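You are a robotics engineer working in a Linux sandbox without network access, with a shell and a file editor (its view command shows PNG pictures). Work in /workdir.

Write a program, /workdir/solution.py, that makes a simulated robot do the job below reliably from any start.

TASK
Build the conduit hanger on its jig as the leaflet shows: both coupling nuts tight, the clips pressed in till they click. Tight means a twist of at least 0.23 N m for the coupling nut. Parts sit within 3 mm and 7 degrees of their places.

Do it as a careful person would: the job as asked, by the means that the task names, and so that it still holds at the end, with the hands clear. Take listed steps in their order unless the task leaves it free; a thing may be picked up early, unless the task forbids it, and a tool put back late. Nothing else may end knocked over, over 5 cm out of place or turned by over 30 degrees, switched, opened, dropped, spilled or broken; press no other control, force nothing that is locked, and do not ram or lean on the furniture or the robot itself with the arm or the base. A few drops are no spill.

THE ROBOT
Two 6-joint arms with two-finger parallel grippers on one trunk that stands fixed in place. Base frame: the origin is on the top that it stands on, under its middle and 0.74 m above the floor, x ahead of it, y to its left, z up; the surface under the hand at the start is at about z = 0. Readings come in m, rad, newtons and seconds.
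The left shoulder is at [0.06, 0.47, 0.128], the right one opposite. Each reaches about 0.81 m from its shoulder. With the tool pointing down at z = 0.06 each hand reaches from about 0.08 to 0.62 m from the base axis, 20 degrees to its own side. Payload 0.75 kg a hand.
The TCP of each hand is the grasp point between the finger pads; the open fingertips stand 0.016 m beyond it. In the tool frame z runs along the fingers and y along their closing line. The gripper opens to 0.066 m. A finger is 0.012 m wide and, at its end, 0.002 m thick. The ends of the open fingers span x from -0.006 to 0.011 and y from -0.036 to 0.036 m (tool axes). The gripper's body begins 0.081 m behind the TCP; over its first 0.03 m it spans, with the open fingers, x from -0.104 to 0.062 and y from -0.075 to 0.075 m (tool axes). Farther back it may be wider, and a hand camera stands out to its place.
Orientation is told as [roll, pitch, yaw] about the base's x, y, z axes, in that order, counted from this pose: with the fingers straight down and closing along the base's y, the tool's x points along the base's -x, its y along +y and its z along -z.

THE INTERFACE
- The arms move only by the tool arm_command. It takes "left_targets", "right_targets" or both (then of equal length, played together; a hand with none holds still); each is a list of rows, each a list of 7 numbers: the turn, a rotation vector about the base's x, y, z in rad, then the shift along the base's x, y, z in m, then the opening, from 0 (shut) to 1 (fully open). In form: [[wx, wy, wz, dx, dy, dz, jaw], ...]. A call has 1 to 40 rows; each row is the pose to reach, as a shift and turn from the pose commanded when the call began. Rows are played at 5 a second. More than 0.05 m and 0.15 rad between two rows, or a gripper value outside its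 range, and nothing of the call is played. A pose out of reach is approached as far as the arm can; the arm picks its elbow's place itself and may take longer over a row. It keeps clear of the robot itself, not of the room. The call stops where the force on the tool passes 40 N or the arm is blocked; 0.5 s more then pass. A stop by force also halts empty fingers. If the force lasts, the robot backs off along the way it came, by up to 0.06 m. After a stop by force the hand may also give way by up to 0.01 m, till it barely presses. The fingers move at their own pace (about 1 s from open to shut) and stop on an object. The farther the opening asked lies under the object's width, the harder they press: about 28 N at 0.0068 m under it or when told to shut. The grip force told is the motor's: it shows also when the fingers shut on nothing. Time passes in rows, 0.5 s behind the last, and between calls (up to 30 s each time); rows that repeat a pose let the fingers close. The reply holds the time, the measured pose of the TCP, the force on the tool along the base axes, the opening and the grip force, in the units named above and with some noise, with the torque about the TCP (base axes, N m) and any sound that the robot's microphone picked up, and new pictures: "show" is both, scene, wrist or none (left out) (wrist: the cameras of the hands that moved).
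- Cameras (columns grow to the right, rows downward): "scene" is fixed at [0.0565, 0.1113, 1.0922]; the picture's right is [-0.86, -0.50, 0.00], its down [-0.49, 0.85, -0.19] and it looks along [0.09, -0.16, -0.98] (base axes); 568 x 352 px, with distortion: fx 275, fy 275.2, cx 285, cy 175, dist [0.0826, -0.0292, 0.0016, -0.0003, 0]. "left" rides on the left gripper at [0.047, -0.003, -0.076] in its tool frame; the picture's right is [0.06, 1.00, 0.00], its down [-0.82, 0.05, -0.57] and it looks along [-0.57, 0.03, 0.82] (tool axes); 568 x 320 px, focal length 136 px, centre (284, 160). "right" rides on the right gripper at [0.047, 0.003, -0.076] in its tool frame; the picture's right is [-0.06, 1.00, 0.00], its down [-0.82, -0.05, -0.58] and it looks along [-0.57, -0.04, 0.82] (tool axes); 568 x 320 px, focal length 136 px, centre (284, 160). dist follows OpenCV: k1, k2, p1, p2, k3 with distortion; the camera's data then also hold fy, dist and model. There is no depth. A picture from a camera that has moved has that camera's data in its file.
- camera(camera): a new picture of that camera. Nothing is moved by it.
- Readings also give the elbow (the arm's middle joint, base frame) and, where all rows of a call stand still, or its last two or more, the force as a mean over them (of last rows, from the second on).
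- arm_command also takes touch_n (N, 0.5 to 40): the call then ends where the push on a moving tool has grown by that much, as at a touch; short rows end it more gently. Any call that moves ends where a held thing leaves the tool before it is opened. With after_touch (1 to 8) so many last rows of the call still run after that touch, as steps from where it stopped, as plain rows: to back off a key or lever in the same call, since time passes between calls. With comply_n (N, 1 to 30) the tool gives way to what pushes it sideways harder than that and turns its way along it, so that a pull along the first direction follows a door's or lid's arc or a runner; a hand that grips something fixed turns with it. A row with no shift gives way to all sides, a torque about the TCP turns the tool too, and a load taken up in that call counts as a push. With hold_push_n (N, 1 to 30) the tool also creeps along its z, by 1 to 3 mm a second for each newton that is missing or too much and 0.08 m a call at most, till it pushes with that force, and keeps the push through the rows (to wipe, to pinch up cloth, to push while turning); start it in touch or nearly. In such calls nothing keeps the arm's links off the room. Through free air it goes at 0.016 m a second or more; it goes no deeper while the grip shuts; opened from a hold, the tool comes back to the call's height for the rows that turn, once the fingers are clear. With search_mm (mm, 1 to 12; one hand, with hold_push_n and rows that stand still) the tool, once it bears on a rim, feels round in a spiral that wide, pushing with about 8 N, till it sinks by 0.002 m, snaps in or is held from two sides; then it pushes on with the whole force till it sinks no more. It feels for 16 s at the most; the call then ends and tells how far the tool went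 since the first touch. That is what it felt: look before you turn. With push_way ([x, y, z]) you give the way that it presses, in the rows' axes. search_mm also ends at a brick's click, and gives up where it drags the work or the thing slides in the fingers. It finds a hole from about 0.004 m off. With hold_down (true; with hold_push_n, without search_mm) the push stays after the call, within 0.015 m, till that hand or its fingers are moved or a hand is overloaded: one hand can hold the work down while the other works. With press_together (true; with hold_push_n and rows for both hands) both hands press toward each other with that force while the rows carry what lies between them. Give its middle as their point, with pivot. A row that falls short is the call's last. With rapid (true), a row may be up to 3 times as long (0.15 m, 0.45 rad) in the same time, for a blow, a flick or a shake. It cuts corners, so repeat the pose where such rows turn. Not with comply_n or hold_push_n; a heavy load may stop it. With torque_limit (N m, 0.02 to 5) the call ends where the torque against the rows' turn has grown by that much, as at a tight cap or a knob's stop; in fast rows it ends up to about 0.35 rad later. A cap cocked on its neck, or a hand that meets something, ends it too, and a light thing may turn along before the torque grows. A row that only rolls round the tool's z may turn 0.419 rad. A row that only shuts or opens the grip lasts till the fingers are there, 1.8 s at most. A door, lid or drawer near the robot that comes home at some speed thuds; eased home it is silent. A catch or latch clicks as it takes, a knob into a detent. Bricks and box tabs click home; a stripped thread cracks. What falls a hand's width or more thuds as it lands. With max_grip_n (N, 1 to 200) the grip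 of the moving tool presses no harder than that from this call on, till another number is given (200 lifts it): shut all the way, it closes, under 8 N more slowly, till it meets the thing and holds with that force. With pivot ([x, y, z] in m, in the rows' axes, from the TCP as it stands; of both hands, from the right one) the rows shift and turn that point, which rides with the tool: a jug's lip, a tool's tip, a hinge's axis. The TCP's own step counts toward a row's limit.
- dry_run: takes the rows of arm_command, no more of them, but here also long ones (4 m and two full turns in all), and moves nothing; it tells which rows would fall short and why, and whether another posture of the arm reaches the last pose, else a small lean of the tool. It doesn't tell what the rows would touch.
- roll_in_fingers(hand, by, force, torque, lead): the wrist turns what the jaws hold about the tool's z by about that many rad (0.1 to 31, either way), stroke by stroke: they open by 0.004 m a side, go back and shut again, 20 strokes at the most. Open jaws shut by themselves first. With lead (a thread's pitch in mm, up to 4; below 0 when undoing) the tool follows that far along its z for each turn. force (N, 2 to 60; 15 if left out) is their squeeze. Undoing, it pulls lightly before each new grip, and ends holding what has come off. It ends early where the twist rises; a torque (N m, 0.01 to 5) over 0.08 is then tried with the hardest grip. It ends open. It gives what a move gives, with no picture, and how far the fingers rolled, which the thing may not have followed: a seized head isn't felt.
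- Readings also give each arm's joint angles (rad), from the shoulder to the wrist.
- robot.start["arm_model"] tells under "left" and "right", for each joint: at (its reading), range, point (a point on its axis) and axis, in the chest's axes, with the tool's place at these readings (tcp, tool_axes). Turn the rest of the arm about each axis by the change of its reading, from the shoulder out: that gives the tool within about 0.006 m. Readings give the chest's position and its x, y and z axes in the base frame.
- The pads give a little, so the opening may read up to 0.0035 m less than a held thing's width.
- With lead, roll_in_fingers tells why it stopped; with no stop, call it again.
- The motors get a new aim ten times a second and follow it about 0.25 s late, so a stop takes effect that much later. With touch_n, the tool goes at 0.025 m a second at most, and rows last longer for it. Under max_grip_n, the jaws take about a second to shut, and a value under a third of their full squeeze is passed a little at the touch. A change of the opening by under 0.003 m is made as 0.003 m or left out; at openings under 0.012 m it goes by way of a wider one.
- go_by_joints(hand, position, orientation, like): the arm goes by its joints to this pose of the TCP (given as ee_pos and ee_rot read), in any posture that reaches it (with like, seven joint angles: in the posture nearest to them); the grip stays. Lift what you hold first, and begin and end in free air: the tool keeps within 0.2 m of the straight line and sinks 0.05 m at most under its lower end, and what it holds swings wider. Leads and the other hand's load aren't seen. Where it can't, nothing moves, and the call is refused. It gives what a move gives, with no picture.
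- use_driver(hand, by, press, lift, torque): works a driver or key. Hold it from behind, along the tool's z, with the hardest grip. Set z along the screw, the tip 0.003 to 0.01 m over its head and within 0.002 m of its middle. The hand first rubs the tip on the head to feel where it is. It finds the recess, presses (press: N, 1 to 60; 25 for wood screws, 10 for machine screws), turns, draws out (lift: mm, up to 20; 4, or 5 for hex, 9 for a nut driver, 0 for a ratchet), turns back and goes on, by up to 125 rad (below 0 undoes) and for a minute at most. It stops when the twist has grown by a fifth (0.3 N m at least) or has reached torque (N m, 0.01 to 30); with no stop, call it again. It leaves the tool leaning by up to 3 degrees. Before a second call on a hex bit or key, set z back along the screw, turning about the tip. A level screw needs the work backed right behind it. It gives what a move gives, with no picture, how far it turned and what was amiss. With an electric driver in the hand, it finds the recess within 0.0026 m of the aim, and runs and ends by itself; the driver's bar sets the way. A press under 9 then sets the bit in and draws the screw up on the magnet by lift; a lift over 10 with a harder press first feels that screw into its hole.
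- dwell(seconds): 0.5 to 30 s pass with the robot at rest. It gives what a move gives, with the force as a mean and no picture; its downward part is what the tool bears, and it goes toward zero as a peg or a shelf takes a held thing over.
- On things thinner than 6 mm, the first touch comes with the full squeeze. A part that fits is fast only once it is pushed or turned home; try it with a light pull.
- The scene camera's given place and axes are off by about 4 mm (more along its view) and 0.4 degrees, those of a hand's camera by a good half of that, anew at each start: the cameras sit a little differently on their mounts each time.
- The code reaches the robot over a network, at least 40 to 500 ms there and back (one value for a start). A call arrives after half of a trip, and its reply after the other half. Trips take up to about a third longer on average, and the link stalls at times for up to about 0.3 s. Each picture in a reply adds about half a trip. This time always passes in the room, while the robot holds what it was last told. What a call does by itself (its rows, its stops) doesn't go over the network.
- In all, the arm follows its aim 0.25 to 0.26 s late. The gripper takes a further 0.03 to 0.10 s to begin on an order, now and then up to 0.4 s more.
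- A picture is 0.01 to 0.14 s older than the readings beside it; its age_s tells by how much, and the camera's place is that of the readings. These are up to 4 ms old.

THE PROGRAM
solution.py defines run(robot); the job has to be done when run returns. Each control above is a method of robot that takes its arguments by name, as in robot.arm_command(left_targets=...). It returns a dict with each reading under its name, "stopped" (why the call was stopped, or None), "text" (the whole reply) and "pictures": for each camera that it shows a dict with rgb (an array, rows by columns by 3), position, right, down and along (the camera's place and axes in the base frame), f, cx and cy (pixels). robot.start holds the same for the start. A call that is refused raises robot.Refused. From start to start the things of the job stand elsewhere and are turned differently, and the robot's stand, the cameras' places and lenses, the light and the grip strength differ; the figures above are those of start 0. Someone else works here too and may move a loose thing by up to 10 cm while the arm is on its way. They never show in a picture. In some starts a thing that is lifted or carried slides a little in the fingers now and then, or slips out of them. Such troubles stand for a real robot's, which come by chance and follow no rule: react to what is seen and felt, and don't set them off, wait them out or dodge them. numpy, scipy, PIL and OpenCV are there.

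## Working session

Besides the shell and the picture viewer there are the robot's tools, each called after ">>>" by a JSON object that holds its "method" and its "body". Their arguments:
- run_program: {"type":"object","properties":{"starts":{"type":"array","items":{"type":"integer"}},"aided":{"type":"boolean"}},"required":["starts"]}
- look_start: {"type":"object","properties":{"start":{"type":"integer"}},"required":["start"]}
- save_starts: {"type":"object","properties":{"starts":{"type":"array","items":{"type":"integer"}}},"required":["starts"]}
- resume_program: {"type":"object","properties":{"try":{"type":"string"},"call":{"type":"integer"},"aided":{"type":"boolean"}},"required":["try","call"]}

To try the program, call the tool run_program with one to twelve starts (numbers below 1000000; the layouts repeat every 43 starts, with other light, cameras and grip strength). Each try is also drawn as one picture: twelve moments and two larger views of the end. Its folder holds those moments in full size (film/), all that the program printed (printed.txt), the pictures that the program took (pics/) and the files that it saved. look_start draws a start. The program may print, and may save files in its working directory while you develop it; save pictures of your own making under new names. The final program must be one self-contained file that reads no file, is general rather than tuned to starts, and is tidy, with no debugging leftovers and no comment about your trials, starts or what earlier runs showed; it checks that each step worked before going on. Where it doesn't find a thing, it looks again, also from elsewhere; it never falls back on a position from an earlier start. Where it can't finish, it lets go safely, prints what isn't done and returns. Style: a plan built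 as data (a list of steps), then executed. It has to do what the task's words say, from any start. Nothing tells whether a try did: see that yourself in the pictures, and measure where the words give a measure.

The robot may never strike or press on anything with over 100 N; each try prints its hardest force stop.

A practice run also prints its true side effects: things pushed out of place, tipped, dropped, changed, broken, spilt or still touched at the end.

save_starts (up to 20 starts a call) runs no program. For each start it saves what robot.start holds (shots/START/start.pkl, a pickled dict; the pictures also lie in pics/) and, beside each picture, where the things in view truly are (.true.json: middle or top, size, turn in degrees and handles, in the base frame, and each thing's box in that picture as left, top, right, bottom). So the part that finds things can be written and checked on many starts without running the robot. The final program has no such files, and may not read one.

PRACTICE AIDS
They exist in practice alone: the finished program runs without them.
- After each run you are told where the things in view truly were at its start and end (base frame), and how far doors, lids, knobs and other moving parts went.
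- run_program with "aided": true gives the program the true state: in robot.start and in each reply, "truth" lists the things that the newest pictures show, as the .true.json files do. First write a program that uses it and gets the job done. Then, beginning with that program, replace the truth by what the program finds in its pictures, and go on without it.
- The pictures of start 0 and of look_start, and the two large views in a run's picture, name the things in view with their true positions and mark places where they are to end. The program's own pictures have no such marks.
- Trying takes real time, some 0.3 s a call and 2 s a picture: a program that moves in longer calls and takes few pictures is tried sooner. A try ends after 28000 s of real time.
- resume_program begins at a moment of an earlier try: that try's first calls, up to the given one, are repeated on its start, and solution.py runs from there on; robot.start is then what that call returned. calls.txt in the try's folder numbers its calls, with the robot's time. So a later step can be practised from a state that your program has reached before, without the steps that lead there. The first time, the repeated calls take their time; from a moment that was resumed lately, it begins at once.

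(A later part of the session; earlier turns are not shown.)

```bash
cd /workdir && cat src/f_bench.py src/g_looking.py
```

```text
# ---------------------------------------------------------------- what stands on the table

CELL, MAP_CORNER, MAP_SHAPE = 2 * MM, np.array([-0.3, -0.85]), (600, 850)
PLACES = (np.moveaxis(np.indices(MAP_SHAPE), 0, -1) * CELL + MAP_CORNER).astype(np.float32)
CLUTTER_HEIGHT = 15 * MM


def cells(points):
    index = ((points[..., :2] - MAP_CORNER) / CELL + 0.5).astype(int)
    return index[..., 0].clip(0, MAP_SHAPE[0] - 1), index[..., 1].clip(0, MAP_SHAPE[1] - 1)


def widened(image, radius):
    size = 2 * round(radius / CELL) + 1
    return cv2.dilate(image, cv2.getStructuringElement(cv2.MORPH_ELLIPSE, (size, size)))


def footprint(points):
    """A map of the points' convex hull."""
    mask = np.zeros(MAP_SHAPE, np.uint8)
    cv2.fillConvexPoly(mask, cv2.convexHull(np.stack(cells(points)[::-1], 1).astype(np.int32)), 1)
    return mask > 0


def rooms(points, *maps):
    """The least height of each set of points over each height map."""
    index = np.ravel_multi_index(cells(points), MAP_SHAPE)
    return [(points[..., 2] - heights.take(index)).min(-1) for heights in maps]


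class Part:
    def __init__(self, kind, pose):
        self.kind, self.pose, self.fitted, self.studied, self.tries = kind, pose, False, False, 0

    @property
    def middle(self):
        return carry(self.pose, self.kind.solid.centre)

    @property
    def bottom(self):
        return carry(self.pose, self.kind.solid.corners)[:, 2].min()

    @property
    def item(self):
        return self.kind.solid, self.pose

    def rest_at(self, pose):
        """Take a fitted pose, but not one that reaches into the table."""
        self.pose = pose
        self.pose = shift(z=max(0.0, -self.bottom)) @ pose


class Relief:
    """Height maps of the obstacles, widened by little, more and much."""

    def __init__(self, bench, without=None):
        heights = np.zeros(MAP_SHAPE, np.float32)
        for solid, pose in bench.items(without) + bench.board():
            for prism in solid.prisms:
                corners = carry(pose, np.vstack(prism.rings))
                mask = footprint(corners)
                heights[mask] = np.maximum(heights[mask], corners[:, 2].max())
        self.tight, self.roomy, self.wide = (np.maximum(widened(heights, r * MM), bench.tall) for r in (2, 8, 16))
        self.doubtful = np.maximum(self.roomy, bench.clutter * np.float32(CLUTTER_HEIGHT))

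    def cost(self, tools, gaps):
        """For tool poses: nothing in the open, more near obstacles, infinite where the hand would touch."""
        touching, near, unsure = rooms(placed(tools, opened(FINGERS, gaps)), self.tight, self.roomy, self.doubtful)
        palm_touching, palm_near, palm_unsure = rooms(placed(tools, PALM), self.roomy, self.wide, self.doubtful)
        cost = 0.5 * (near < 0.7 * MM) + 0.5 * (palm_near < 14 * MM) + 1.0 * (unsure < 0.7 * MM) + (palm_unsure < 8 * MM)
        return np.where((touching > 0.7 * MM) & (palm_touching > 6 * MM), cost, np.inf)


class Bench:
    """What is known of the table: the jig, the parts, the leaflet and where other things lie."""

    def __init__(self):
        self.jig, self.parts, self.leaflet = None, [], None
        self.tall, self.clutter = np.zeros(MAP_SHAPE, np.float32), np.zeros(MAP_SHAPE, bool)
        self.misleading = np.zeros(MAP_SHAPE, bool)

    def board(self):
        return [] if self.jig is None else [(BOARD, self.jig)]

    def pockets(self):
        return [] if self.jig is None else [(POCKET, self.jig @ shift(x)) for x in (-HALF_SPAN, HALF_SPAN)]

    def fitted(self):
        return [part.item for part in self.parts if part.fitted]

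    def items(self, without=None):
        return self.pockets() + [part.item for part in self.parts if part is not without]

    def known_things(self, ink=None):
        """What is masked out of a picture when a part is looked for: all things, or those that might show its ink."""
        tabs = [(TAB, self.jig @ shift(x * MM)) for x in (-173, 173)]
        labels = [(LABEL, self.jig @ shift(y=y * MM)) for y in (-29, 29)]
        items = [item for item in self.items() if ink in (None, item[0].ink)]
        return items + tabs + labels + [(LEAFLET, self.leaflet)] + OWN_BODY

    def stand_leaflet(self, pose):
        """The leaflet stands like a tent, with its ridge along the y of its pose."""
        across, along = np.moveaxis(abs((PLACES - pose[:2, 3]) @ pose[:2, :2]), -1, 0) / MM
        heights = LEAFLET_HEIGHT * MM * (1 - across / (LEAFLET_DEPTH / 2)) * (along < LEAFLET_WIDTH / 2)
        self.leaflet, self.tall = pose, widened(heights.clip(0).astype(np.float32), 14 * MM)

    def free_spots(self, relief, count=9):
        """The barest places in the middle of the table, spread out."""
        taken = (relief.tight > 0) | self.clutter
        distance = ndimage.distance_transform_edt(~taken) * CELL
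        spots = spread_over((0.16, 0.46, 16), (-0.34, 0.34, 35))
        merit, chosen = np.minimum(distance[cells(spots)], 0.07) - 0.06 * abs(spots[:, 1]), []
        for _ in range(count):
            chosen.append(spots[merit.argmax()])
            merit[np.linalg.norm(spots - chosen[-1], axis=1) < 0.09] = -1
        return chosen


# ---------------------------------------------------------------- which postures the arms can take

def body_room(side, tools, q, gaps):
    """About how much nearer the robot lets the hand come to the arm's foot, its upper arm and the trunk."""
    balls = np.hstack([placed(tools, opened(FINGER_BALLS[:, :3], gaps)), placed(tools, PALM_BALLS[:, :3])])
    lean, near = q[:, 1] + 0.31, balls - shoulder(side)
    upper = np.stack([np.sin(lean) * np.cos(q[:, 0]), np.sin(lean) * np.sin(q[:, 0]), np.cos(lean)], 1)[:, None]
    along = (near * upper).sum(2, keepdims=True).clip(0, length(UPPER_ARM))
    ahead, aside = near[..., 0].clip(0), abs(near[..., 1])
    out = np.max([ahead, aside, (ahead + aside) / np.sqrt(2)], 0) - 0.115
    distances = [np.maximum(out, 0.25 * out + balls[..., 2] - 0.095), np.linalg.norm(near - along * upper, axis=2) - 0.055,
                 np.linalg.norm(balls[..., :2], axis=2) - 0.059]
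    return (np.min(distances, 0) - np.r_[FINGER_BALLS[:, 3], PALM_BALLS[:, 3]]).min(1)


def posture_cost(arm, tools, gaps):
    """For tool poses: nothing at ease, more near a limit of the arm, infinite beyond it."""
    q = joints_for(tools, arm.side) - arm.errors[:6]
    inward = -SIDE[arm.side] * q[:, 0]
    with np.errstate(invalid='ignore'):
        margins = np.array([(1.325 - inward) / 0.08, (inward + 1.12) / 0.08, (1.18 - q[:, 1]) / 0.1, (q[:, 2] - 0.5) / 0.4,
                            (3.0 - q[:, 2]) / 0.1, (2.6 - abs(q[:, 3])) / 0.6, (q[:, 4] - 0.3) / 0.3, (2.15 - q[:, 4]) / 0.15,
                            (2.93 - abs(q[:, 5])) / 0.3, (body_room(arm.side, tools, q, gaps) + 8 * MM) / (30 * MM),
                            (SIDE[arm.side] * tools[:, 1, 3] + 0.3) / 0.01])
        costs = np.where((margins > 0).all(0), 1.5 * ((1 - margins).clip(0) ** 2).sum(0), np.inf)
    for tool in arm.shunned:
        costs += 4.0 * (abs((tools - tool) * [1, 1, 1, 4]).max((1, 2)) < 0.2)
    return costs


def clear_way(arm, relief, postures):
    """Whether the hand and what it holds pass freely along straight joint moves through these postures."""
    q = np.array([step for a, b in zip(postures, postures[1:])
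                  for step in np.linspace(a, b, 3 + int(abs(b - a) @ [40, 40, 30, 14, 14, 8]))])
    tools = np.array([arm.tool_at(each, arm.errors) for each in q])
    gap = max(arm.gap, arm.opening)
    hand = opened(FINGERS, gap)[0]
    if arm.held:
        hand = np.vstack([hand, carry(arm.grasp, arm.held.kind.skin)])
    hand = placed(tools, np.vstack([hand, PALM]))
    room, body = rooms(hand, np.maximum(relief.wide, CLUTTER_HEIGHT))[0], body_room(arm.side, tools, q, gap)
    drifts = [np.linalg.norm((hand - hand[k])[..., :2], axis=2).max(1) for k in (0, -1)]
    needed = np.min([room[k] - 3 * MM + drift for k, drift in zip((0, -1), drifts)], 0).clip(None, 8 * MM)
    return (room > needed).all() and (body > min(0, body[0] - 2 * MM, body[-1] - 2 * MM)).all()


def route(arm, relief, goal):
    """Joint targets that lead to a pose: straight if that is free, else lifted, else by way of the open middle."""
    start, end = arm.pose, arm.joints(goal)
    if np.isnan(end).any():
        raise Trouble('a pose is beyond the %s arm' % arm.side)
    for detour, height in itertools.product((None, 0.3, 0.12), (0, 0.02, 0.04, 0.06, 0.09, 0.12, 0.16, 0.2)):
        level = min(start[2, 3], goal[2, 3]) + height
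        postures = [arm.q] + [lifted(arm, pose, level - pose[2, 3]) for pose in (start, goal)] + [end]
        if detour:
            middle = arm.joints(tool_pose([0.31, detour * SIDE[arm.side], max(level, 0.14)]))
            postures.insert(2, np.r_[middle[:5], (arm.q[5] + end[5]) / 2])
        if clear_way(arm, relief, postures):
            return [q for a, b in zip(postures, postures[1:]) if abs(b - a).max() > 5e-3
                    for q in arm.swing(a, b) + [b]][:-1] or [end]
    raise Trouble('no free way for the %s arm' % arm.side)


def lifted(arm, pose, rise):
    """The posture for a pose raised straight up, or as nearly so as the arm allows."""
    inward = (np.array([0.3, 0.25 * SIDE[arm.side], 0]) - pose[:3, 3]) * [1, 1, 0]
    rise = max(rise, 0)
    poses = np.array([shift(*(UP * rise * up + inward / length(inward) * rise * across)) @ pose
                      for up in (1, 0.6, 0.3) for across in (0, 0.3, 0.6)])
    usable = np.isfinite(posture_cost(arm, poses, arm.opening))
    return arm.joints(poses[usable.argmax()] if usable.any() else pose)


# ---------------------------------------------------------------- how to get a part to its place

REGRIP_COST = 3.0


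class Choices:
    """For a part at one of several equal poses: the cost of each grip by each arm, and the tool's pose for it."""

    def __init__(self, arms, kind, poses, relief, usable=True, headroom=20 * MM):
        tools = (np.array(poses)[:, None, None] @ kind.twins[:, None] @ kind.grips).reshape(-1, len(kind.grips), 4, 4)
        level = (tools[..., 2, 2] < -np.cos(62 * DEG)) & (abs(tools[..., 2, 1]) < np.sin(24 * DEG)) & usable
        costs = np.full((len(arms), *level.shape), np.inf)
        gaps = np.broadcast_to(kind.widths + SPARE_GAP, level.shape)[level]
        near = tools[level]
        back, above = near @ shift(z=-BACK_OFF), shift(z=headroom) @ near
        reach = np.array([posture_cost(arm, np.vstack([near, back, above]), np.tile(gaps, 3)).reshape(3, -1).max(0)
                          for arm in arms])
        some = np.isfinite(reach).any(0)
        reach[:, some] += np.max([relief.cost(near[some] @ shift(z=-share * BACK_OFF), gaps[some])
                                  for share in (0, 0.5)], 0)
        costs[:, level] = reach + 1.2 * (1 + near[:, 2, 2]) + 6 * near[:, 2, 1] ** 2
        self.costs, self.tools = costs.min(1) + kind.costs / 2, tools[costs.argmin(1), np.arange(len(kind.grips))]


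class Transfer:
    """One pick and place: the arm, the part's pose in its grip, and the pose where the part is to be let go."""

    def __init__(self, arm, kind, grip, first_tool, last_tool, final):
        self.arm, self.width, self.skewed, self.final = arm, kind.widths[grip], kind.only_rest[grip] >= 0, final
        self.grasp = inverse(kind.grips[grip])
        self.source, self.target = first_tool @ self.grasp, last_tool @ self.grasp


def stages(arms, kind, spot, relief, usable):
    """The ways to put a part down at a spot between two grips."""
    for index, rest in enumerate(kind.rests[:2]):
        period = 2 * np.pi / sum((rest @ twin @ inverse(rest))[2, 2] > 0.999 for twin in kind.twins)
        for yaw in np.arange(0, period - 0.01, np.pi / (12 if kind.long else 6)):
            pose = frame(rot_z(yaw), [*spot, 0]) @ rest
            under = cells(carry(pose, kind.skin))
            if not relief.wide[under].any() and not relief.doubtful[under].any():
                yield Choices(arms, kind, [pose], relief, usable & np.isin(kind.only_rest, (-1, index)))


def first_grips(arms, part, relief):
    kind = part.kind
    return Choices(arms, kind, [part.pose], relief, np.isin(kind.only_rest, (-1, kind.rest_of(part.pose))))


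def next_transfer(arms, bench, part, goals, aside=False):
    """The first pick and place of the cheapest sequence that brings a part to one of its goal poses.

    With aside, that first one takes the part to a bare spot elsewhere.
    """
    kind, relief = part.kind, Relief(bench, part)
    start = first_grips(arms, part, relief)
    ends = [Choices(arms, kind, goals, relief, kind.finishing, headroom=40 * MM)]
    usable = (kind.only_rest < 0) | (start.costs.min(0) < start.costs.min() + 0.5)
    spots = ([] if aside else [part.middle[:2]]) + bench.free_spots(relief)
    for tried in range(len(spots) + 1):
        costs, onward = np.array([end.costs for end in ends]), np.r_[0, np.full(len(ends) - 1, np.inf)]
        for _ in range(4):
            holding = (costs + onward[:, None, None]).min(0)
            onward[1:] = (costs[1:] + np.where(kind.only_rest < 0, holding, np.inf)).min((1, 2)) + REGRIP_COST
        onward[0] = np.inf if aside else 0
        totals = start.costs + costs + onward[:, None, None]
        if tried == len(spots) or totals.min() <= start.costs.min() + REGRIP_COST + 0.6 * tried:
            break
        ends += stages(arms, kind, spots[tried], relief, usable)
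    if not np.isfinite(totals.min()):
        raise Trouble('no grip brings the %s to its place' % kind.name)
    end, arm, grip = np.unravel_index(totals.argmin(), totals.shape)
    return Transfer(arms[arm], kind, grip, start.tools[arm, grip], ends[end].tools[arm, grip], end == 0)


# ---------------------------------------------------------------- looking at things

ALONE = np.eye(4)
LEAST_SUPPORT, LEAST_LIKENESS = 0.13, 0.6
PARKING = {side: tool_pose([0.27, 0.5 * way, 0.22]) for side, way in SIDE.items()}


def yaws_of(kind, rest, step):
    """Turns about the upright, this far apart, that make a resting part look different."""
    period = 2 * np.pi / sum((rest @ twin @ inverse(rest))[2, 2] > 0.999 for twin in kind.twins)
    return np.arange(0, period - 0.01, step)


def refit(pictures, part, doubts, bench):
    """A part's pose fitted anew, given doubts about it as for spread_of."""
    solid, (tilt, turn, slide, rise) = part.kind.solid, doubts
    spread = spread_of(min(tilt, 0.15 / solid.radius), min(turn, 0.15 / solid.radius), slide, rise)
    return Fit(pictures, [(solid, ALONE)], part.pose, spread_about(spread, np.eye(3), part.middle, part.pose[:3, 3]),
               bench.items(part))


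def patch_for(pictures, solid, place, reach):
    return Patch(pictures, solid.ink, place, 1.2 * solid.radius + reach + 18 * MM, max(MM, solid.radius / 50))


def recognise(pictures, kinds, place, reach, bench, floors):
    """The best of all ways that one of these kinds could rest near a place: (likeness, part).

    The heights that it may rest on are tried in turn while the match is poor; the first is the likeliest.
    """
    solid, results = max((kind.solid for kind in kinds), key=lambda solid: solid.radius), []
    for index, floor in enumerate(floors):
        if any(abs(floor - tried) < 3 * MM for tried in floors[:index]) or any(likeness > 1.05 for likeness, _ in results):
            continue
        patch = patch_for(pictures, solid, [*place[:2], floor + 12 * MM], reach)
        guesses = [(*patch.match([(kind.solid, ALONE)], frame(rot_z(yaw), [*place[:2], floor]) @ rest, reach), kind)
                   for kind in kinds for rest in kind.rests for yaw in yaws_of(kind, rest, min(20 * DEG, 0.008 / solid.radius))]
        for merit, pose, kind in sorted(guesses, key=lambda guess: -guess[0])[:3]:
            fit = refit(pictures, Part(kind, pose), (0.2, 7, 1.5, 1), bench)
            results.append((merit + fit.support - 0.1 * (index > 0), Part(kind, fit.pose)))
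    return max(results, key=lambda result: result[0])


def viewpoints(point):
    """Tool poses from which the hand's camera has a point in its free view, and the camera's offset from it."""
    tools = []
    for yaw, pitch, distance, aside in itertools.product(np.arange(12) * np.pi / 6, np.radians([0, -22, 22, -42, 42]),
                                                         (0.14, 0.18, 0.24, 0.31), (0, -0.5, 0.5)):
        tools.append(tool_pose(point, yaw, pitch) @ shift(0.12 * distance - 0.047, aside * distance, 0.076 - distance))
    tools = np.array(tools)
    return tools, placed(tools, np.array([[0.047, 0, -0.076]]))[:, 0] - point


class Looker:
    """Both arms and what they know of the table; moves them safely and takes pictures."""

    def __init__(self, robot):
        self.robot, self.bench = robot, Bench()
        self.arms = [Arm(robot, side) for side in SIDE]

    def heed(self, arm, went_through):
        """Raise Trouble if a move was stopped, after easing the arm off, or if it lost the held part."""
        reason = arm.reply['stopped'] or 'a pose was out of reach'
        if not went_through:
            arm.follow(arm.swing(arm.q, lifted(arm, arm.pose, 15 * MM)), rest=1)
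            arm.anchor()
            raise Trouble(reason)
        if arm.held and arm.gap < EMPTY_GAP:
            raise Trouble('it slipped out of the fingers')

    def move(self, arm, path, **options):
        self.heed(arm, arm.follow(path, **options))

    def travel(self, arm, goal, **options):
        """Go to a pose by a free way, with the other arm parked."""
        for other in self.arms:
            if other is not arm and length(other.pose[:3, 3] - PARKING[other.side][:3, 3]) > 0.04:
                self.move(other, route(other, Relief(self.bench, other.held), PARKING[other.side]), rest=0)
        self.move(arm, route(arm, Relief(self.bench, arm.held), goal), **options)

    def view_costs(self, arm, point, earlier, nearest):
        tools, offsets = viewpoints(point)
        distances = np.linalg.norm(offsets, axis=1)
        ways = offsets / distances[:, None]
        costs = posture_cost(arm, tools, FULL_GAP) + 12 * distances + 5 * (distances < nearest) + 3 * (0.85 - ways[:, 2]).clip(0)
        for picture in earlier:
            before = picture.pose[:3, 3] - point
            costs += 9 * (ways @ before / length(before) - 0.75).clip(0)
        some, relief = np.isfinite(costs), Relief(self.bench)
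        sights = point + offsets[some, None] * np.linspace(0.25, 1, 8)[:, None]
        costs[some] += (relief.cost(shift(z=-18 * MM) @ tools[some], FULL_GAP) + 3 * (rooms(sights, relief.tight)[0] < 0)
                        + 0.25 * abs(joints_for(tools[some], arm.side) - arm.q).max(1))
        return tools, costs

    def look_at(self, point, earlier=(), arm=None, nearest=0.0):
        """A close picture of a point, from another side than the earlier ones: (arm, picture)."""
        arms = self.arms if arm is None else [arm]
        tools, costs = zip(*(self.view_costs(each, point, earlier, nearest) for each in arms))
        costs = np.array(costs) + [[0.6 * (length(each.pose[:3, 3] - point) > 0.25)] for each in arms]
        for which, index in zip(*np.unravel_index(np.argsort(costs, None)[:4], costs.shape)):
            if np.isfinite(costs[which, index]):
                arms[which].opening = FULL_GAP
                try:
                    self.travel(arms[which], tools[which][index], rest=2, show='wrist')
                    return arms[which], arms[which].picture()
                except Trouble:
                    continue
        raise Trouble('a place cannot be looked at')

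    def two_looks(self, point, arm=None):
        arm, first = self.look_at(point, arm=arm)
        return [first, self.look_at(point, [first], arm)[1]]
```

```bash
cd /workdir && cat src/i_handling.py src/j_fitting.py
```

```text
# ---------------------------------------------------------------- picking up and putting down

FIRM_GRASP = np.diag(np.r_[np.array([0.7, 2, 0.7]) * DEG, np.array([1.3, 0.4, 1.3]) * MM] ** 2)
SLIPPED_GRASP = np.diag(np.r_[np.array([2.5, 10, 5]) * DEG, np.array([4, 0.6, 4]) * MM] ** 2)
PADS = np.array([PAD_MIDDLE, 0, TIP - 5 * MM])
FLOORS = [0.0, 8 * MM, 16 * MM]


def soundest(fits):
    """Of fits with ever wider doubts, the first, unless a later one is clearly better."""
    margin = 0.9 / np.sqrt(fits[0].count + 10)
    return fits[np.argmax([fit.support - margin * index ** 0.3 for index, fit in enumerate(fits)])]


def look_alikes(kind):
    names = next(names for names, _ in SEARCHES if kind.name in names)
    return [kind] + [KINDS[name] for name in names if name != kind.name]


def resting_place(arm, bench):
    """A pose on the bare table in which this arm can leave the part as it holds it now."""
    kind, relief = arm.held.kind, Relief(bench, arm.held)
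    poses = np.array([frame(turn, [*spot, 0]) @ rest @ twin for spot in bench.free_spots(relief)
                      for turn in turns_about_z(12) for rest in kind.rests[:2] for twin in kind.twins])
    tools = poses @ inverse(arm.grasp)
    covered = relief.doubtful[cells(placed(poses, kind.skin))].max(1) > 0
    costs = (posture_cost(arm, tools, arm.gap) + posture_cost(arm, shift(z=0.03) @ tools, arm.gap) + 3 * tools[:, 2, 2]
             + relief.cost(shift(z=5 * MM) @ tools, arm.gap + SPARE_GAP).clip(0, 9) + 20 * covered
             + 3 * np.linalg.norm(tools[:, :3, 3] - arm.pose[:3, 3], axis=1))
    return poses[costs.argmin()]


class Handler(Surveyor):
    """Studies loose parts, picks them up and puts them down."""

    def identify(self, pictures, part):
        """What close pictures show at a part's last known place: (likeness, part)."""
        bench, place = self.bench, part.middle
        views = [picture.without(bench.known_things(part.kind.solid.ink)) for picture in pictures]
        floors = [max(0.0, part.bottom), *FLOORS, float(Relief(bench).tight[cells(place)])]
        likeness, found = recognise(views, look_alikes(part.kind), place, 14 * MM, bench, floors)
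        fits = [refit(pictures, found, (0.3, 3, 1, 1.5), bench)]
        for _ in range(2):
            fits.append(refit(pictures, Part(found.kind, soundest(fits).pose), (9, 5, 1.5, 2.5), bench))
        note(' study', found.kind.name, 'rest', found.kind.rest_of(found.pose), '%.2f' % likeness, np.array([f.support * 100 for f in fits]), step_to(soundest(fits).pose, found.pose) * 1e3, Part(found.kind, soundest(fits).pose).middle * 1e3, (found.middle - place) * 1e3)
        return likeness + soundest(fits).support - fits[0].support, Part(found.kind, soundest(fits).pose)

    def study(self, part):
        """Pin a loose part down from two close looks; if it is not there, look for it."""
        bench, name, place = self.bench, part.kind.name, part.middle
        pictures = self.two_looks(place)
        bench.parts.remove(part)
        likeness, found = self.identify(pictures, part)
        if likeness > LEAST_LIKENESS:
            if not self.missing(found.kind.name):
                bench.parts = [other for other in bench.parts if other.kind is not found.kind or other.fitted]
            part.kind, part.studied = found.kind, True
            part.rest_at(found.pose)
            bench.parts.append(part)
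            note(tell=part)
        else:
            bench.misleading |= np.linalg.norm(PLACES - place[:2], axis=2) < 12 * MM
        if part.kind.name != name or not part.studied:
            self.look_around(place)
            raise Trouble('no %s lies where one was seen' % name)

    def go_straight(self, arm, goal, pace=12 * MM, **options):
        self.move(arm, arm.line(goal, pace=pace), **options)

    def approach(self, arm, goal, away, **options):
        """Draw back a little and come to a pose again, so that the joints' friction always acts the same way."""
        back = shift(*away * 7 * MM) @ goal
        self.move(arm, arm.line(back, pace=8 * MM) + arm.line(goal, back, pace=4 * MM), **options)

    def headroom(self, part, pose):
        """How far above a pose a part clears everything beneath it."""
        skin = carry(pose, part.kind.skin)
        return max(0.0, Relief(self.bench, part).wide[cells(skin)].max() - skin[:, 2].min())

    def take(self, part, transfer):
        """Grip a part and lift it; a grip that does not work out is shunned from then on."""
        arm, tool = transfer.arm, transfer.source @ inverse(transfer.grasp)
        arm.opening, part.pose = min(FULL_GAP, transfer.width + SPARE_GAP), transfer.source
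        arm.shunned.append(tool)
        part.studied = False
        self.travel(arm, tool @ shift(z=-BACK_OFF), show='wrist')
        fit = refit([arm.picture()], part, (0.3, 3, 2.5, 0.8), self.bench)
        note(' take', arm.side, 'pitch %.0f w %.0f' % (np.degrees(np.arcsin(-tool[2, 0])), transfer.width * 1e3), 'final' * int(transfer.final), '%.2f %d' % (fit.support, fit.count), step_to(fit.pose, part.pose)[2:] * 1e3, end=' ')
        if fit.support < LEAST_SUPPORT * (2 if part.kind.long else 1):
            raise Trouble('the %s has moved' % part.kind.name)
        part.rest_at(fit.pose)
        tool = part.pose @ inverse(transfer.grasp)
        self.go_straight(arm, tool, touch_n=14)
        for allowed in np.array([1.4, 1.7, 2, 2.5]) * MM:
            if length(step_to(tool, arm.pose)[3:]) > allowed:
                note('a%.1f' % (length(step_to(tool, arm.pose)[3:]) * 1e3), end=' ')
                self.approach(arm, tool, -tool[:3, 2], touch_n=14)
        short = step_to(tool, arm.pose)[3:] @ tool[:3, :3]
        note('short', short * 1e3, 'push %.0f' % arm.push, end=' ')
        if length(short) < 4 * MM:
            arm.set_jaws(0)
        note('gap %.1f' % (arm.gap * 1e3), 'N %.0f' % arm.reply[arm.side + '_gripper_force'])
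        if not (EMPTY_GAP if transfer.skewed else transfer.width - 4.5 * MM) < arm.gap < transfer.width + 2.5 * MM:
            self.back_off(arm, transfer.width)
            raise Trouble('the fingers did not close well on the %s' % part.kind.name)
        arm.shunned.pop()
        arm.held = part
        arm.grasp = arm.first_grasp = shift(*short * [1, 0, 1]) @ transfer.grasp
        self.go_straight(arm, shift(z=max(20 * MM, self.headroom(part, part.pose) + 5 * MM)) @ arm.pose, rest=1)

    def see_held(self, arm, picture):
        """Find how the held part sits between the fingers; it may have slid."""
        solid, others, fits = arm.held.kind.solid, self.bench.items(arm.held), []
        view = picture.without([item for item in others if item[0].ink == solid.ink and item[0].radius < 0.1])
        for grasp, doubt in ((arm.first_grasp, FIRM_GRASP), (arm.grasp, FIRM_GRASP), (arm.grasp, SLIPPED_GRASP)):
            pose = arm.pose @ grasp
            spread = spread_about(doubt, arm.pose[:3, :3], carry(arm.pose, PADS), pose[:3, 3])
            fits.append(Fit([view], [(solid, ALONE)], pose, spread, others))
        fit = soundest(fits)
        note('  held %.2f %.2f %.2f #%d %d' % (*[f.support for f in fits], fits.index(fit), fit.count), step_to(inverse(arm.pose) @ fit.pose, arm.first_grasp) * 1e3, end=' ')
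        if fit.support > LEAST_SUPPORT:
            arm.grasp = inverse(arm.pose) @ fit.pose
        return fit.support > LEAST_SUPPORT

    def hover(self, arm, pose, tolerance=0.6 * MM):
        """Bring the held part to a pose from above, again and again till it comes to rest near enough."""
        for attempt in range(10):
            self.approach(arm, pose @ inverse(arm.grasp), UP)
            miss = step_to(pose, arm.pose @ arm.grasp)
            aside = length(miss[3:5]) + 0.6 * min(arm.held.kind.reach, HALF_SPAN) * abs(miss[2])
            note('h%.1f' % (1e3 * aside), end=' ')
            if aside < tolerance + 0.1 * MM * attempt and abs(miss[5]) < 2.5 * MM:
                break

    def lower(self, arm, pose, firmness=6.0, deepest=6 * MM):
        """Feel the held part down toward a pose; returns how far above that it came to bear."""
        def height():
            return (arm.pose @ arm.grasp)[2, 3] - pose[2, 3]
        free, first = arm.push, height()
        aimed = first
        while aimed > -deepest and arm.push - free < firmness:
            step = 7 * MM if 10 * MM < aimed < first - 11 * MM else 2.5 * MM
            self.heed(arm, arm.sink(step))
            aimed -= step
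        note('lower %.1f aimed %.1f push %.0f>%.0f' % (height() * 1e3, aimed * 1e3, free, arm.push), step_to(arm.pose @ arm.grasp, pose)[2:5] * 1e3)
        return height()

    def back_off(self, arm, width):
        """Open the fingers around something this wide and draw them away."""
        arm.relax()
        arm.set_jaws(width + SPARE_GAP)
        self.go_straight(arm, arm.pose @ shift(z=-BACK_OFF), show='wrist', learn=False)

    def let_go(self, arm, pose):
        """Release the held part at a pose, and take a picture of it."""
        arm.held.pose, arm.held = pose, None
        self.back_off(arm, arm.gap)
        return arm.picture()

    def put_down(self, arm, pose):
        part = arm.held
        self.travel(arm, shift(z=20 * MM) @ pose @ inverse(arm.grasp), show='wrist')
        seen = self.see_held(arm, arm.picture())
        self.hover(arm, shift(z=(5 if seen else 20) * MM) @ pose, 3 * MM)
        self.lower(arm, pose, 5.0, (3 if seen else 15) * MM)
        picture = self.let_go(arm, pose)
        fit = refit([picture], part, (0.3, 4, 2, 0.5), self.bench)
        note('  left %.2f' % fit.support, step_to(fit.pose, pose)[2:] * 1e3)
        part.studied = fit.support > 0.3
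        part.rest_at(fit.pose if part.studied else pose)
        note(tell=part)

    def fetch(self, part, goals, aside=False):
        """Regrip a part till a hand holds it as its place needs, or just move it aside; returns the last transfer."""
        for _ in range(5):
            if not part.studied:
                self.study(part)
            transfer = next_transfer(self.arms, self.bench, part, goals, aside)
            self.take(part, transfer)
            if not transfer.final:
                self.put_down(transfer.arm, transfer.target)
            if transfer.final or aside:
                return transfer
        raise Trouble('the %s did not come to lie as planned' % part.kind.name)

    def empty_hands(self):
        """Set down what a hand still holds, and look for what has slipped out of it."""
        for arm in self.arms:
            if arm.held and arm.gap > EMPTY_GAP:
                self.put_down(arm, resting_place(arm, self.bench))
            elif arm.held:
                self.bench.parts.remove(arm.held)
                arm.held = None
                self.look_around(arm.pose[:3, 3] * [1, 1, 0])


# ---------------------------------------------------------------- fitting the parts

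FLAT, NUT_WIDTH = np.pi / 3, 17 * MM
RUN_DOWN = (25.0, 63.0)
TIGHT, TWIST_AIM = 0.23, 0.36
HARDEST_PRESS = 35.0


def dithered(pose, kind, attempt):
    """Poses that spiral out from this one, and turn a little to and fro."""
    angle, radius = 2.4 * attempt, 0.6 * MM * np.sqrt(attempt)
    turn = (0, 1, -1)[attempt % 3] * radius / kind.reach
    return nudged(pose, np.r_[0, 0, turn, radius * np.cos(angle), radius * np.sin(angle), 0])


def in_place(kind, pose, goal):
    """Whether a part's pose is as good as its goal."""
    misses = np.array([step_to(pose @ twin, goal) for twin in kind.twins])
    return ((np.linalg.norm(misses[:, 3:5], axis=1) < 3.5 * MM) & (abs(misses[:, 5]) < 3 * MM)
            & (np.linalg.norm(misses[:, :3], axis=1) < min(7 * DEG, 3 * MM / kind.reach))).any()


def yaw_of(tool):
    return np.arctan2(-tool[1, 0], -tool[0, 0])


class Fitter(Handler):
    """Brings a held part to its seat on the jig and fastens it there."""

    def sight_seat(self, arm, target, doubt):
        """Where a picture shows the held part's seat, going by what is on the jig near it."""
        bench, part, picture = self.bench, arm.held, arm.picture()
        if not self.see_held(arm, picture):
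            raise Trouble('the %s sits oddly in the fingers' % part.kind.name)
        near, others = [], [(part.kind.solid, arm.pose @ arm.grasp)]
        for solid, pose in bench.pockets() + bench.fitted():
            if length((pose - target)[:2, 3]) < max(solid.radius, part.kind.reach):
                near.append((solid, inverse(target) @ pose))
            else:
                others.append((solid, pose))
        spread = posture_spread(picture, target[:3, 3]) * doubt * (3 if part.kind.long else 1)
        fit = Fit([picture], near, target, spread, others)
        note('seat %.2f %d' % (fit.support, fit.count), step_to(fit.pose, target)[2:] * 1e3)
        return fit.pose if fit.support > LEAST_SUPPORT else target

    def seat(self, arm, target, entry):
        """Lower the held part to a pose, trying round about where it catches; returns that pose as seen."""
        part = arm.held
        self.travel(arm, shift(z=max(self.headroom(part, target), entry) + 12 * MM) @ target @ inverse(arm.grasp), show='wrist')
        seen = self.sight_seat(arm, target, 3)
        for attempt in range(10):
            self.go_straight(arm, shift(z=entry + 6 * MM) @ seen @ inverse(arm.grasp), 6 * MM, show='wrist')
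            seen = self.sight_seat(arm, target, 3 + attempt)
            if part.kind.threaded and not self.in_line(arm):
                raise Trouble('the nut is not in line with the wrist')
            aimed = dithered(seen, part.kind, attempt)
            self.hover(arm, shift(z=entry + 3 * MM) @ aimed)
            height = self.lower(arm, aimed, 6 + 0.5 * attempt)
            if height < -4.5 * MM:
                raise Trouble('the %s met nothing at its seat' % part.kind.name)
            if height < 3.5 * MM:
                return seen
        raise Trouble('the %s would not go in' % part.kind.name)

    def sits(self, part, pictures):
        """Whether pictures show a part at the pose that it is meant to have."""
        fits = [refit(pictures, part, doubts, self.bench) for doubts in ((0.5, 2, 1, 0.7), (4, 5, 2.5, 3))]
        fit = soundest(fits)
        note('  sits %.2f %.2f %d' % (fits[0].support, fits[1].support, fit.count), step_to(fit.pose, part.pose) * 1e3)
        return fit.support > 1.5 * LEAST_SUPPORT and in_place(part.kind, fit.pose, part.pose)

    def press_home(self, arm):
        """Push the held clip down ever harder till it clicks; returns whether it did."""
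        for _ in range(16):
            if arm.clicked or length(arm.reply[arm.side + '_wrist_force']) > HARDEST_PRESS:
                break
            moved = arm.sink(2 * MM)
            note('%.0f' % arm.push, end=' ')
            self.heed(arm, moved or arm.clicked)
        note('click' * arm.clicked)
        return arm.clicked

    def roll_range(self, arm, place):
        """The widest span of the wrist's roll that is free with the fingers down over a place."""
        tool, rolls = tool_pose(place), np.linspace(-2.65, 2.65, 54)
        tools = np.array([tool @ frame(rot_z(roll - arm.joints(tool)[5])) for roll in rolls])
        free = np.isfinite(posture_cost(arm, tools, 30 * MM) + Relief(self.bench, arm.held).cost(tools, 30 * MM))
        runs = ndimage.label(free)[0]
        span = rolls[runs == np.bincount(runs, free).argmax()]
        if not free.any() or np.ptp(span) < 2 * FLAT:
            raise Trouble('the wrist has no room to turn the nut')
        return span[0], span[-1]

    @staticmethod
    def in_line(arm):
        middle = carry(arm.grasp, arm.held.kind.solid.centre)
        return length(middle[:2]) < 2.8 * MM and length(arm.grasp[:2, 2]) < 5 * DEG

    def regrip_nut(self, arm, seat, roll, flats=None, offset=0.0):
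        """Let go of the nut and grip it anew on its flats, with the wrist's roll near a reading.

        The flats are given as a yaw of the tool that suits them. With an offset the nut lies deeper in the pads.
        """
        flats = yaw_of(arm.pose) if flats is None else flats
        flats -= FLAT * np.trunc((roll - arm.q[5]) / FLAT + 0.1 * np.sign(roll - arm.q[5]))
        tool = tool_pose(seat[:3, 3] + UP * NUT_GRIP, flats) @ shift(-offset)
        nut = frame(rot_z(flats - np.pi / 2), seat[:3, 3])
        arm.grasp = inverse(tool) @ nut
        arm.relax()
        arm.set_jaws(30 * MM)
        for _ in range(3):
            try:
                if not arm.anchored:
                    self.go_straight(arm, shift(z=30 * MM) @ arm.pose, learn=False)
                    arm.anchor()
                self.heed(arm, arm.roll(arm.joints(tool)[5] - arm.q[5], 0.39))
                self.hover(arm, nut, (0.7 if offset else 1.2) * MM)
                break
            except Trouble as trouble:
                print('Taking hold of the nut again: %s.' % trouble)
        arm.set_jaws(0)
        note('g%.1f' % (arm.gap * 1e3), end=' ')
        if abs(arm.gap - NUT_WIDTH) > 3.5 * MM:
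            raise Trouble('the nut came off the bolt')

    def turn_nut(self, arm, seat, span, angle):
        """Turn the held nut stroke by stroke by an angle, or till it resists: (how far it went, its running twist)."""
        first, last = span if angle > 0 else span[::-1]
        turned, twists = 0.0, []
        while True:
            before = arm.q[5]
            stroke = min(angle - turned, FLAT * np.trunc((last - before) / FLAT + 0.1 * np.sign(angle)), key=abs)
            free = arm.roll(stroke, 0.3, torque_limit=0.15 if angle > 0 else 0.5)
            turned += arm.q[5] - before
            note('[%.1f %.2f %.0f]' % (turned, arm.twist, arm.push), end=' ')
            if not free or abs(angle - turned) < 0.1:
                return turned, np.median(twists or [0.05])
            twists.append(arm.twist)
            self.regrip_nut(arm, seat, first)
            self.heed(arm, arm.sink(1.5 * MM))

    def twist_nut(self, arm, aim):
        """Twist the held nut in small steps up to a torque or till the fingers give: (torque borne, its flats)."""
        twists, narrowest, flats = [0.0], arm.gap, yaw_of(arm.pose)
        while len(twists) < 40 and min(twists[-2:]) < aim and arm.gap < narrowest + 0.9 * MM and arm.roll(0.035, 0.1):
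            twists.append(arm.twist)
            if arm.gap < narrowest + 0.2 * MM:
                narrowest, flats = min(narrowest, arm.gap), yaw_of(arm.pose) + 0.06
            note('%.2f/%.1f' % (arm.twist, arm.gap * 1e3), end=' ')
        note()
        return np.convolve(twists, [0.5, 0.5]).max(), flats

    def screw_tight(self, arm, seat, span):
        """Run the held nut down the bolt and tighten it; returns the twist that it bore."""
        turned, friction = self.turn_nut(arm, seat, span, RUN_DOWN[1])
        note()
        if not RUN_DOWN[0] < turned < RUN_DOWN[1] - 0.2:
            self.regrip_nut(arm, seat, span[1])
            self.turn_nut(arm, seat, span, -turned - 2 * np.pi)
            self.go_straight(arm, shift(z=25 * MM) @ arm.pose)
            raise Trouble('the nut did not run down its thread')
        twists, flats = [], None
        for offset in np.array([2.5, 3.2, 1.8, 2.5, 3.2, 1.2]) * MM:
            self.regrip_nut(arm, seat, span[0] + 0.4 * np.ptp(span), flats, offset)
            twist, flats = self.twist_nut(arm, friction + TWIST_AIM)
            twists.append(twist - friction)
            if max(twists) > TIGHT + 0.11 - 0.02 * len(twists):
                break
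        return max(twists)
```

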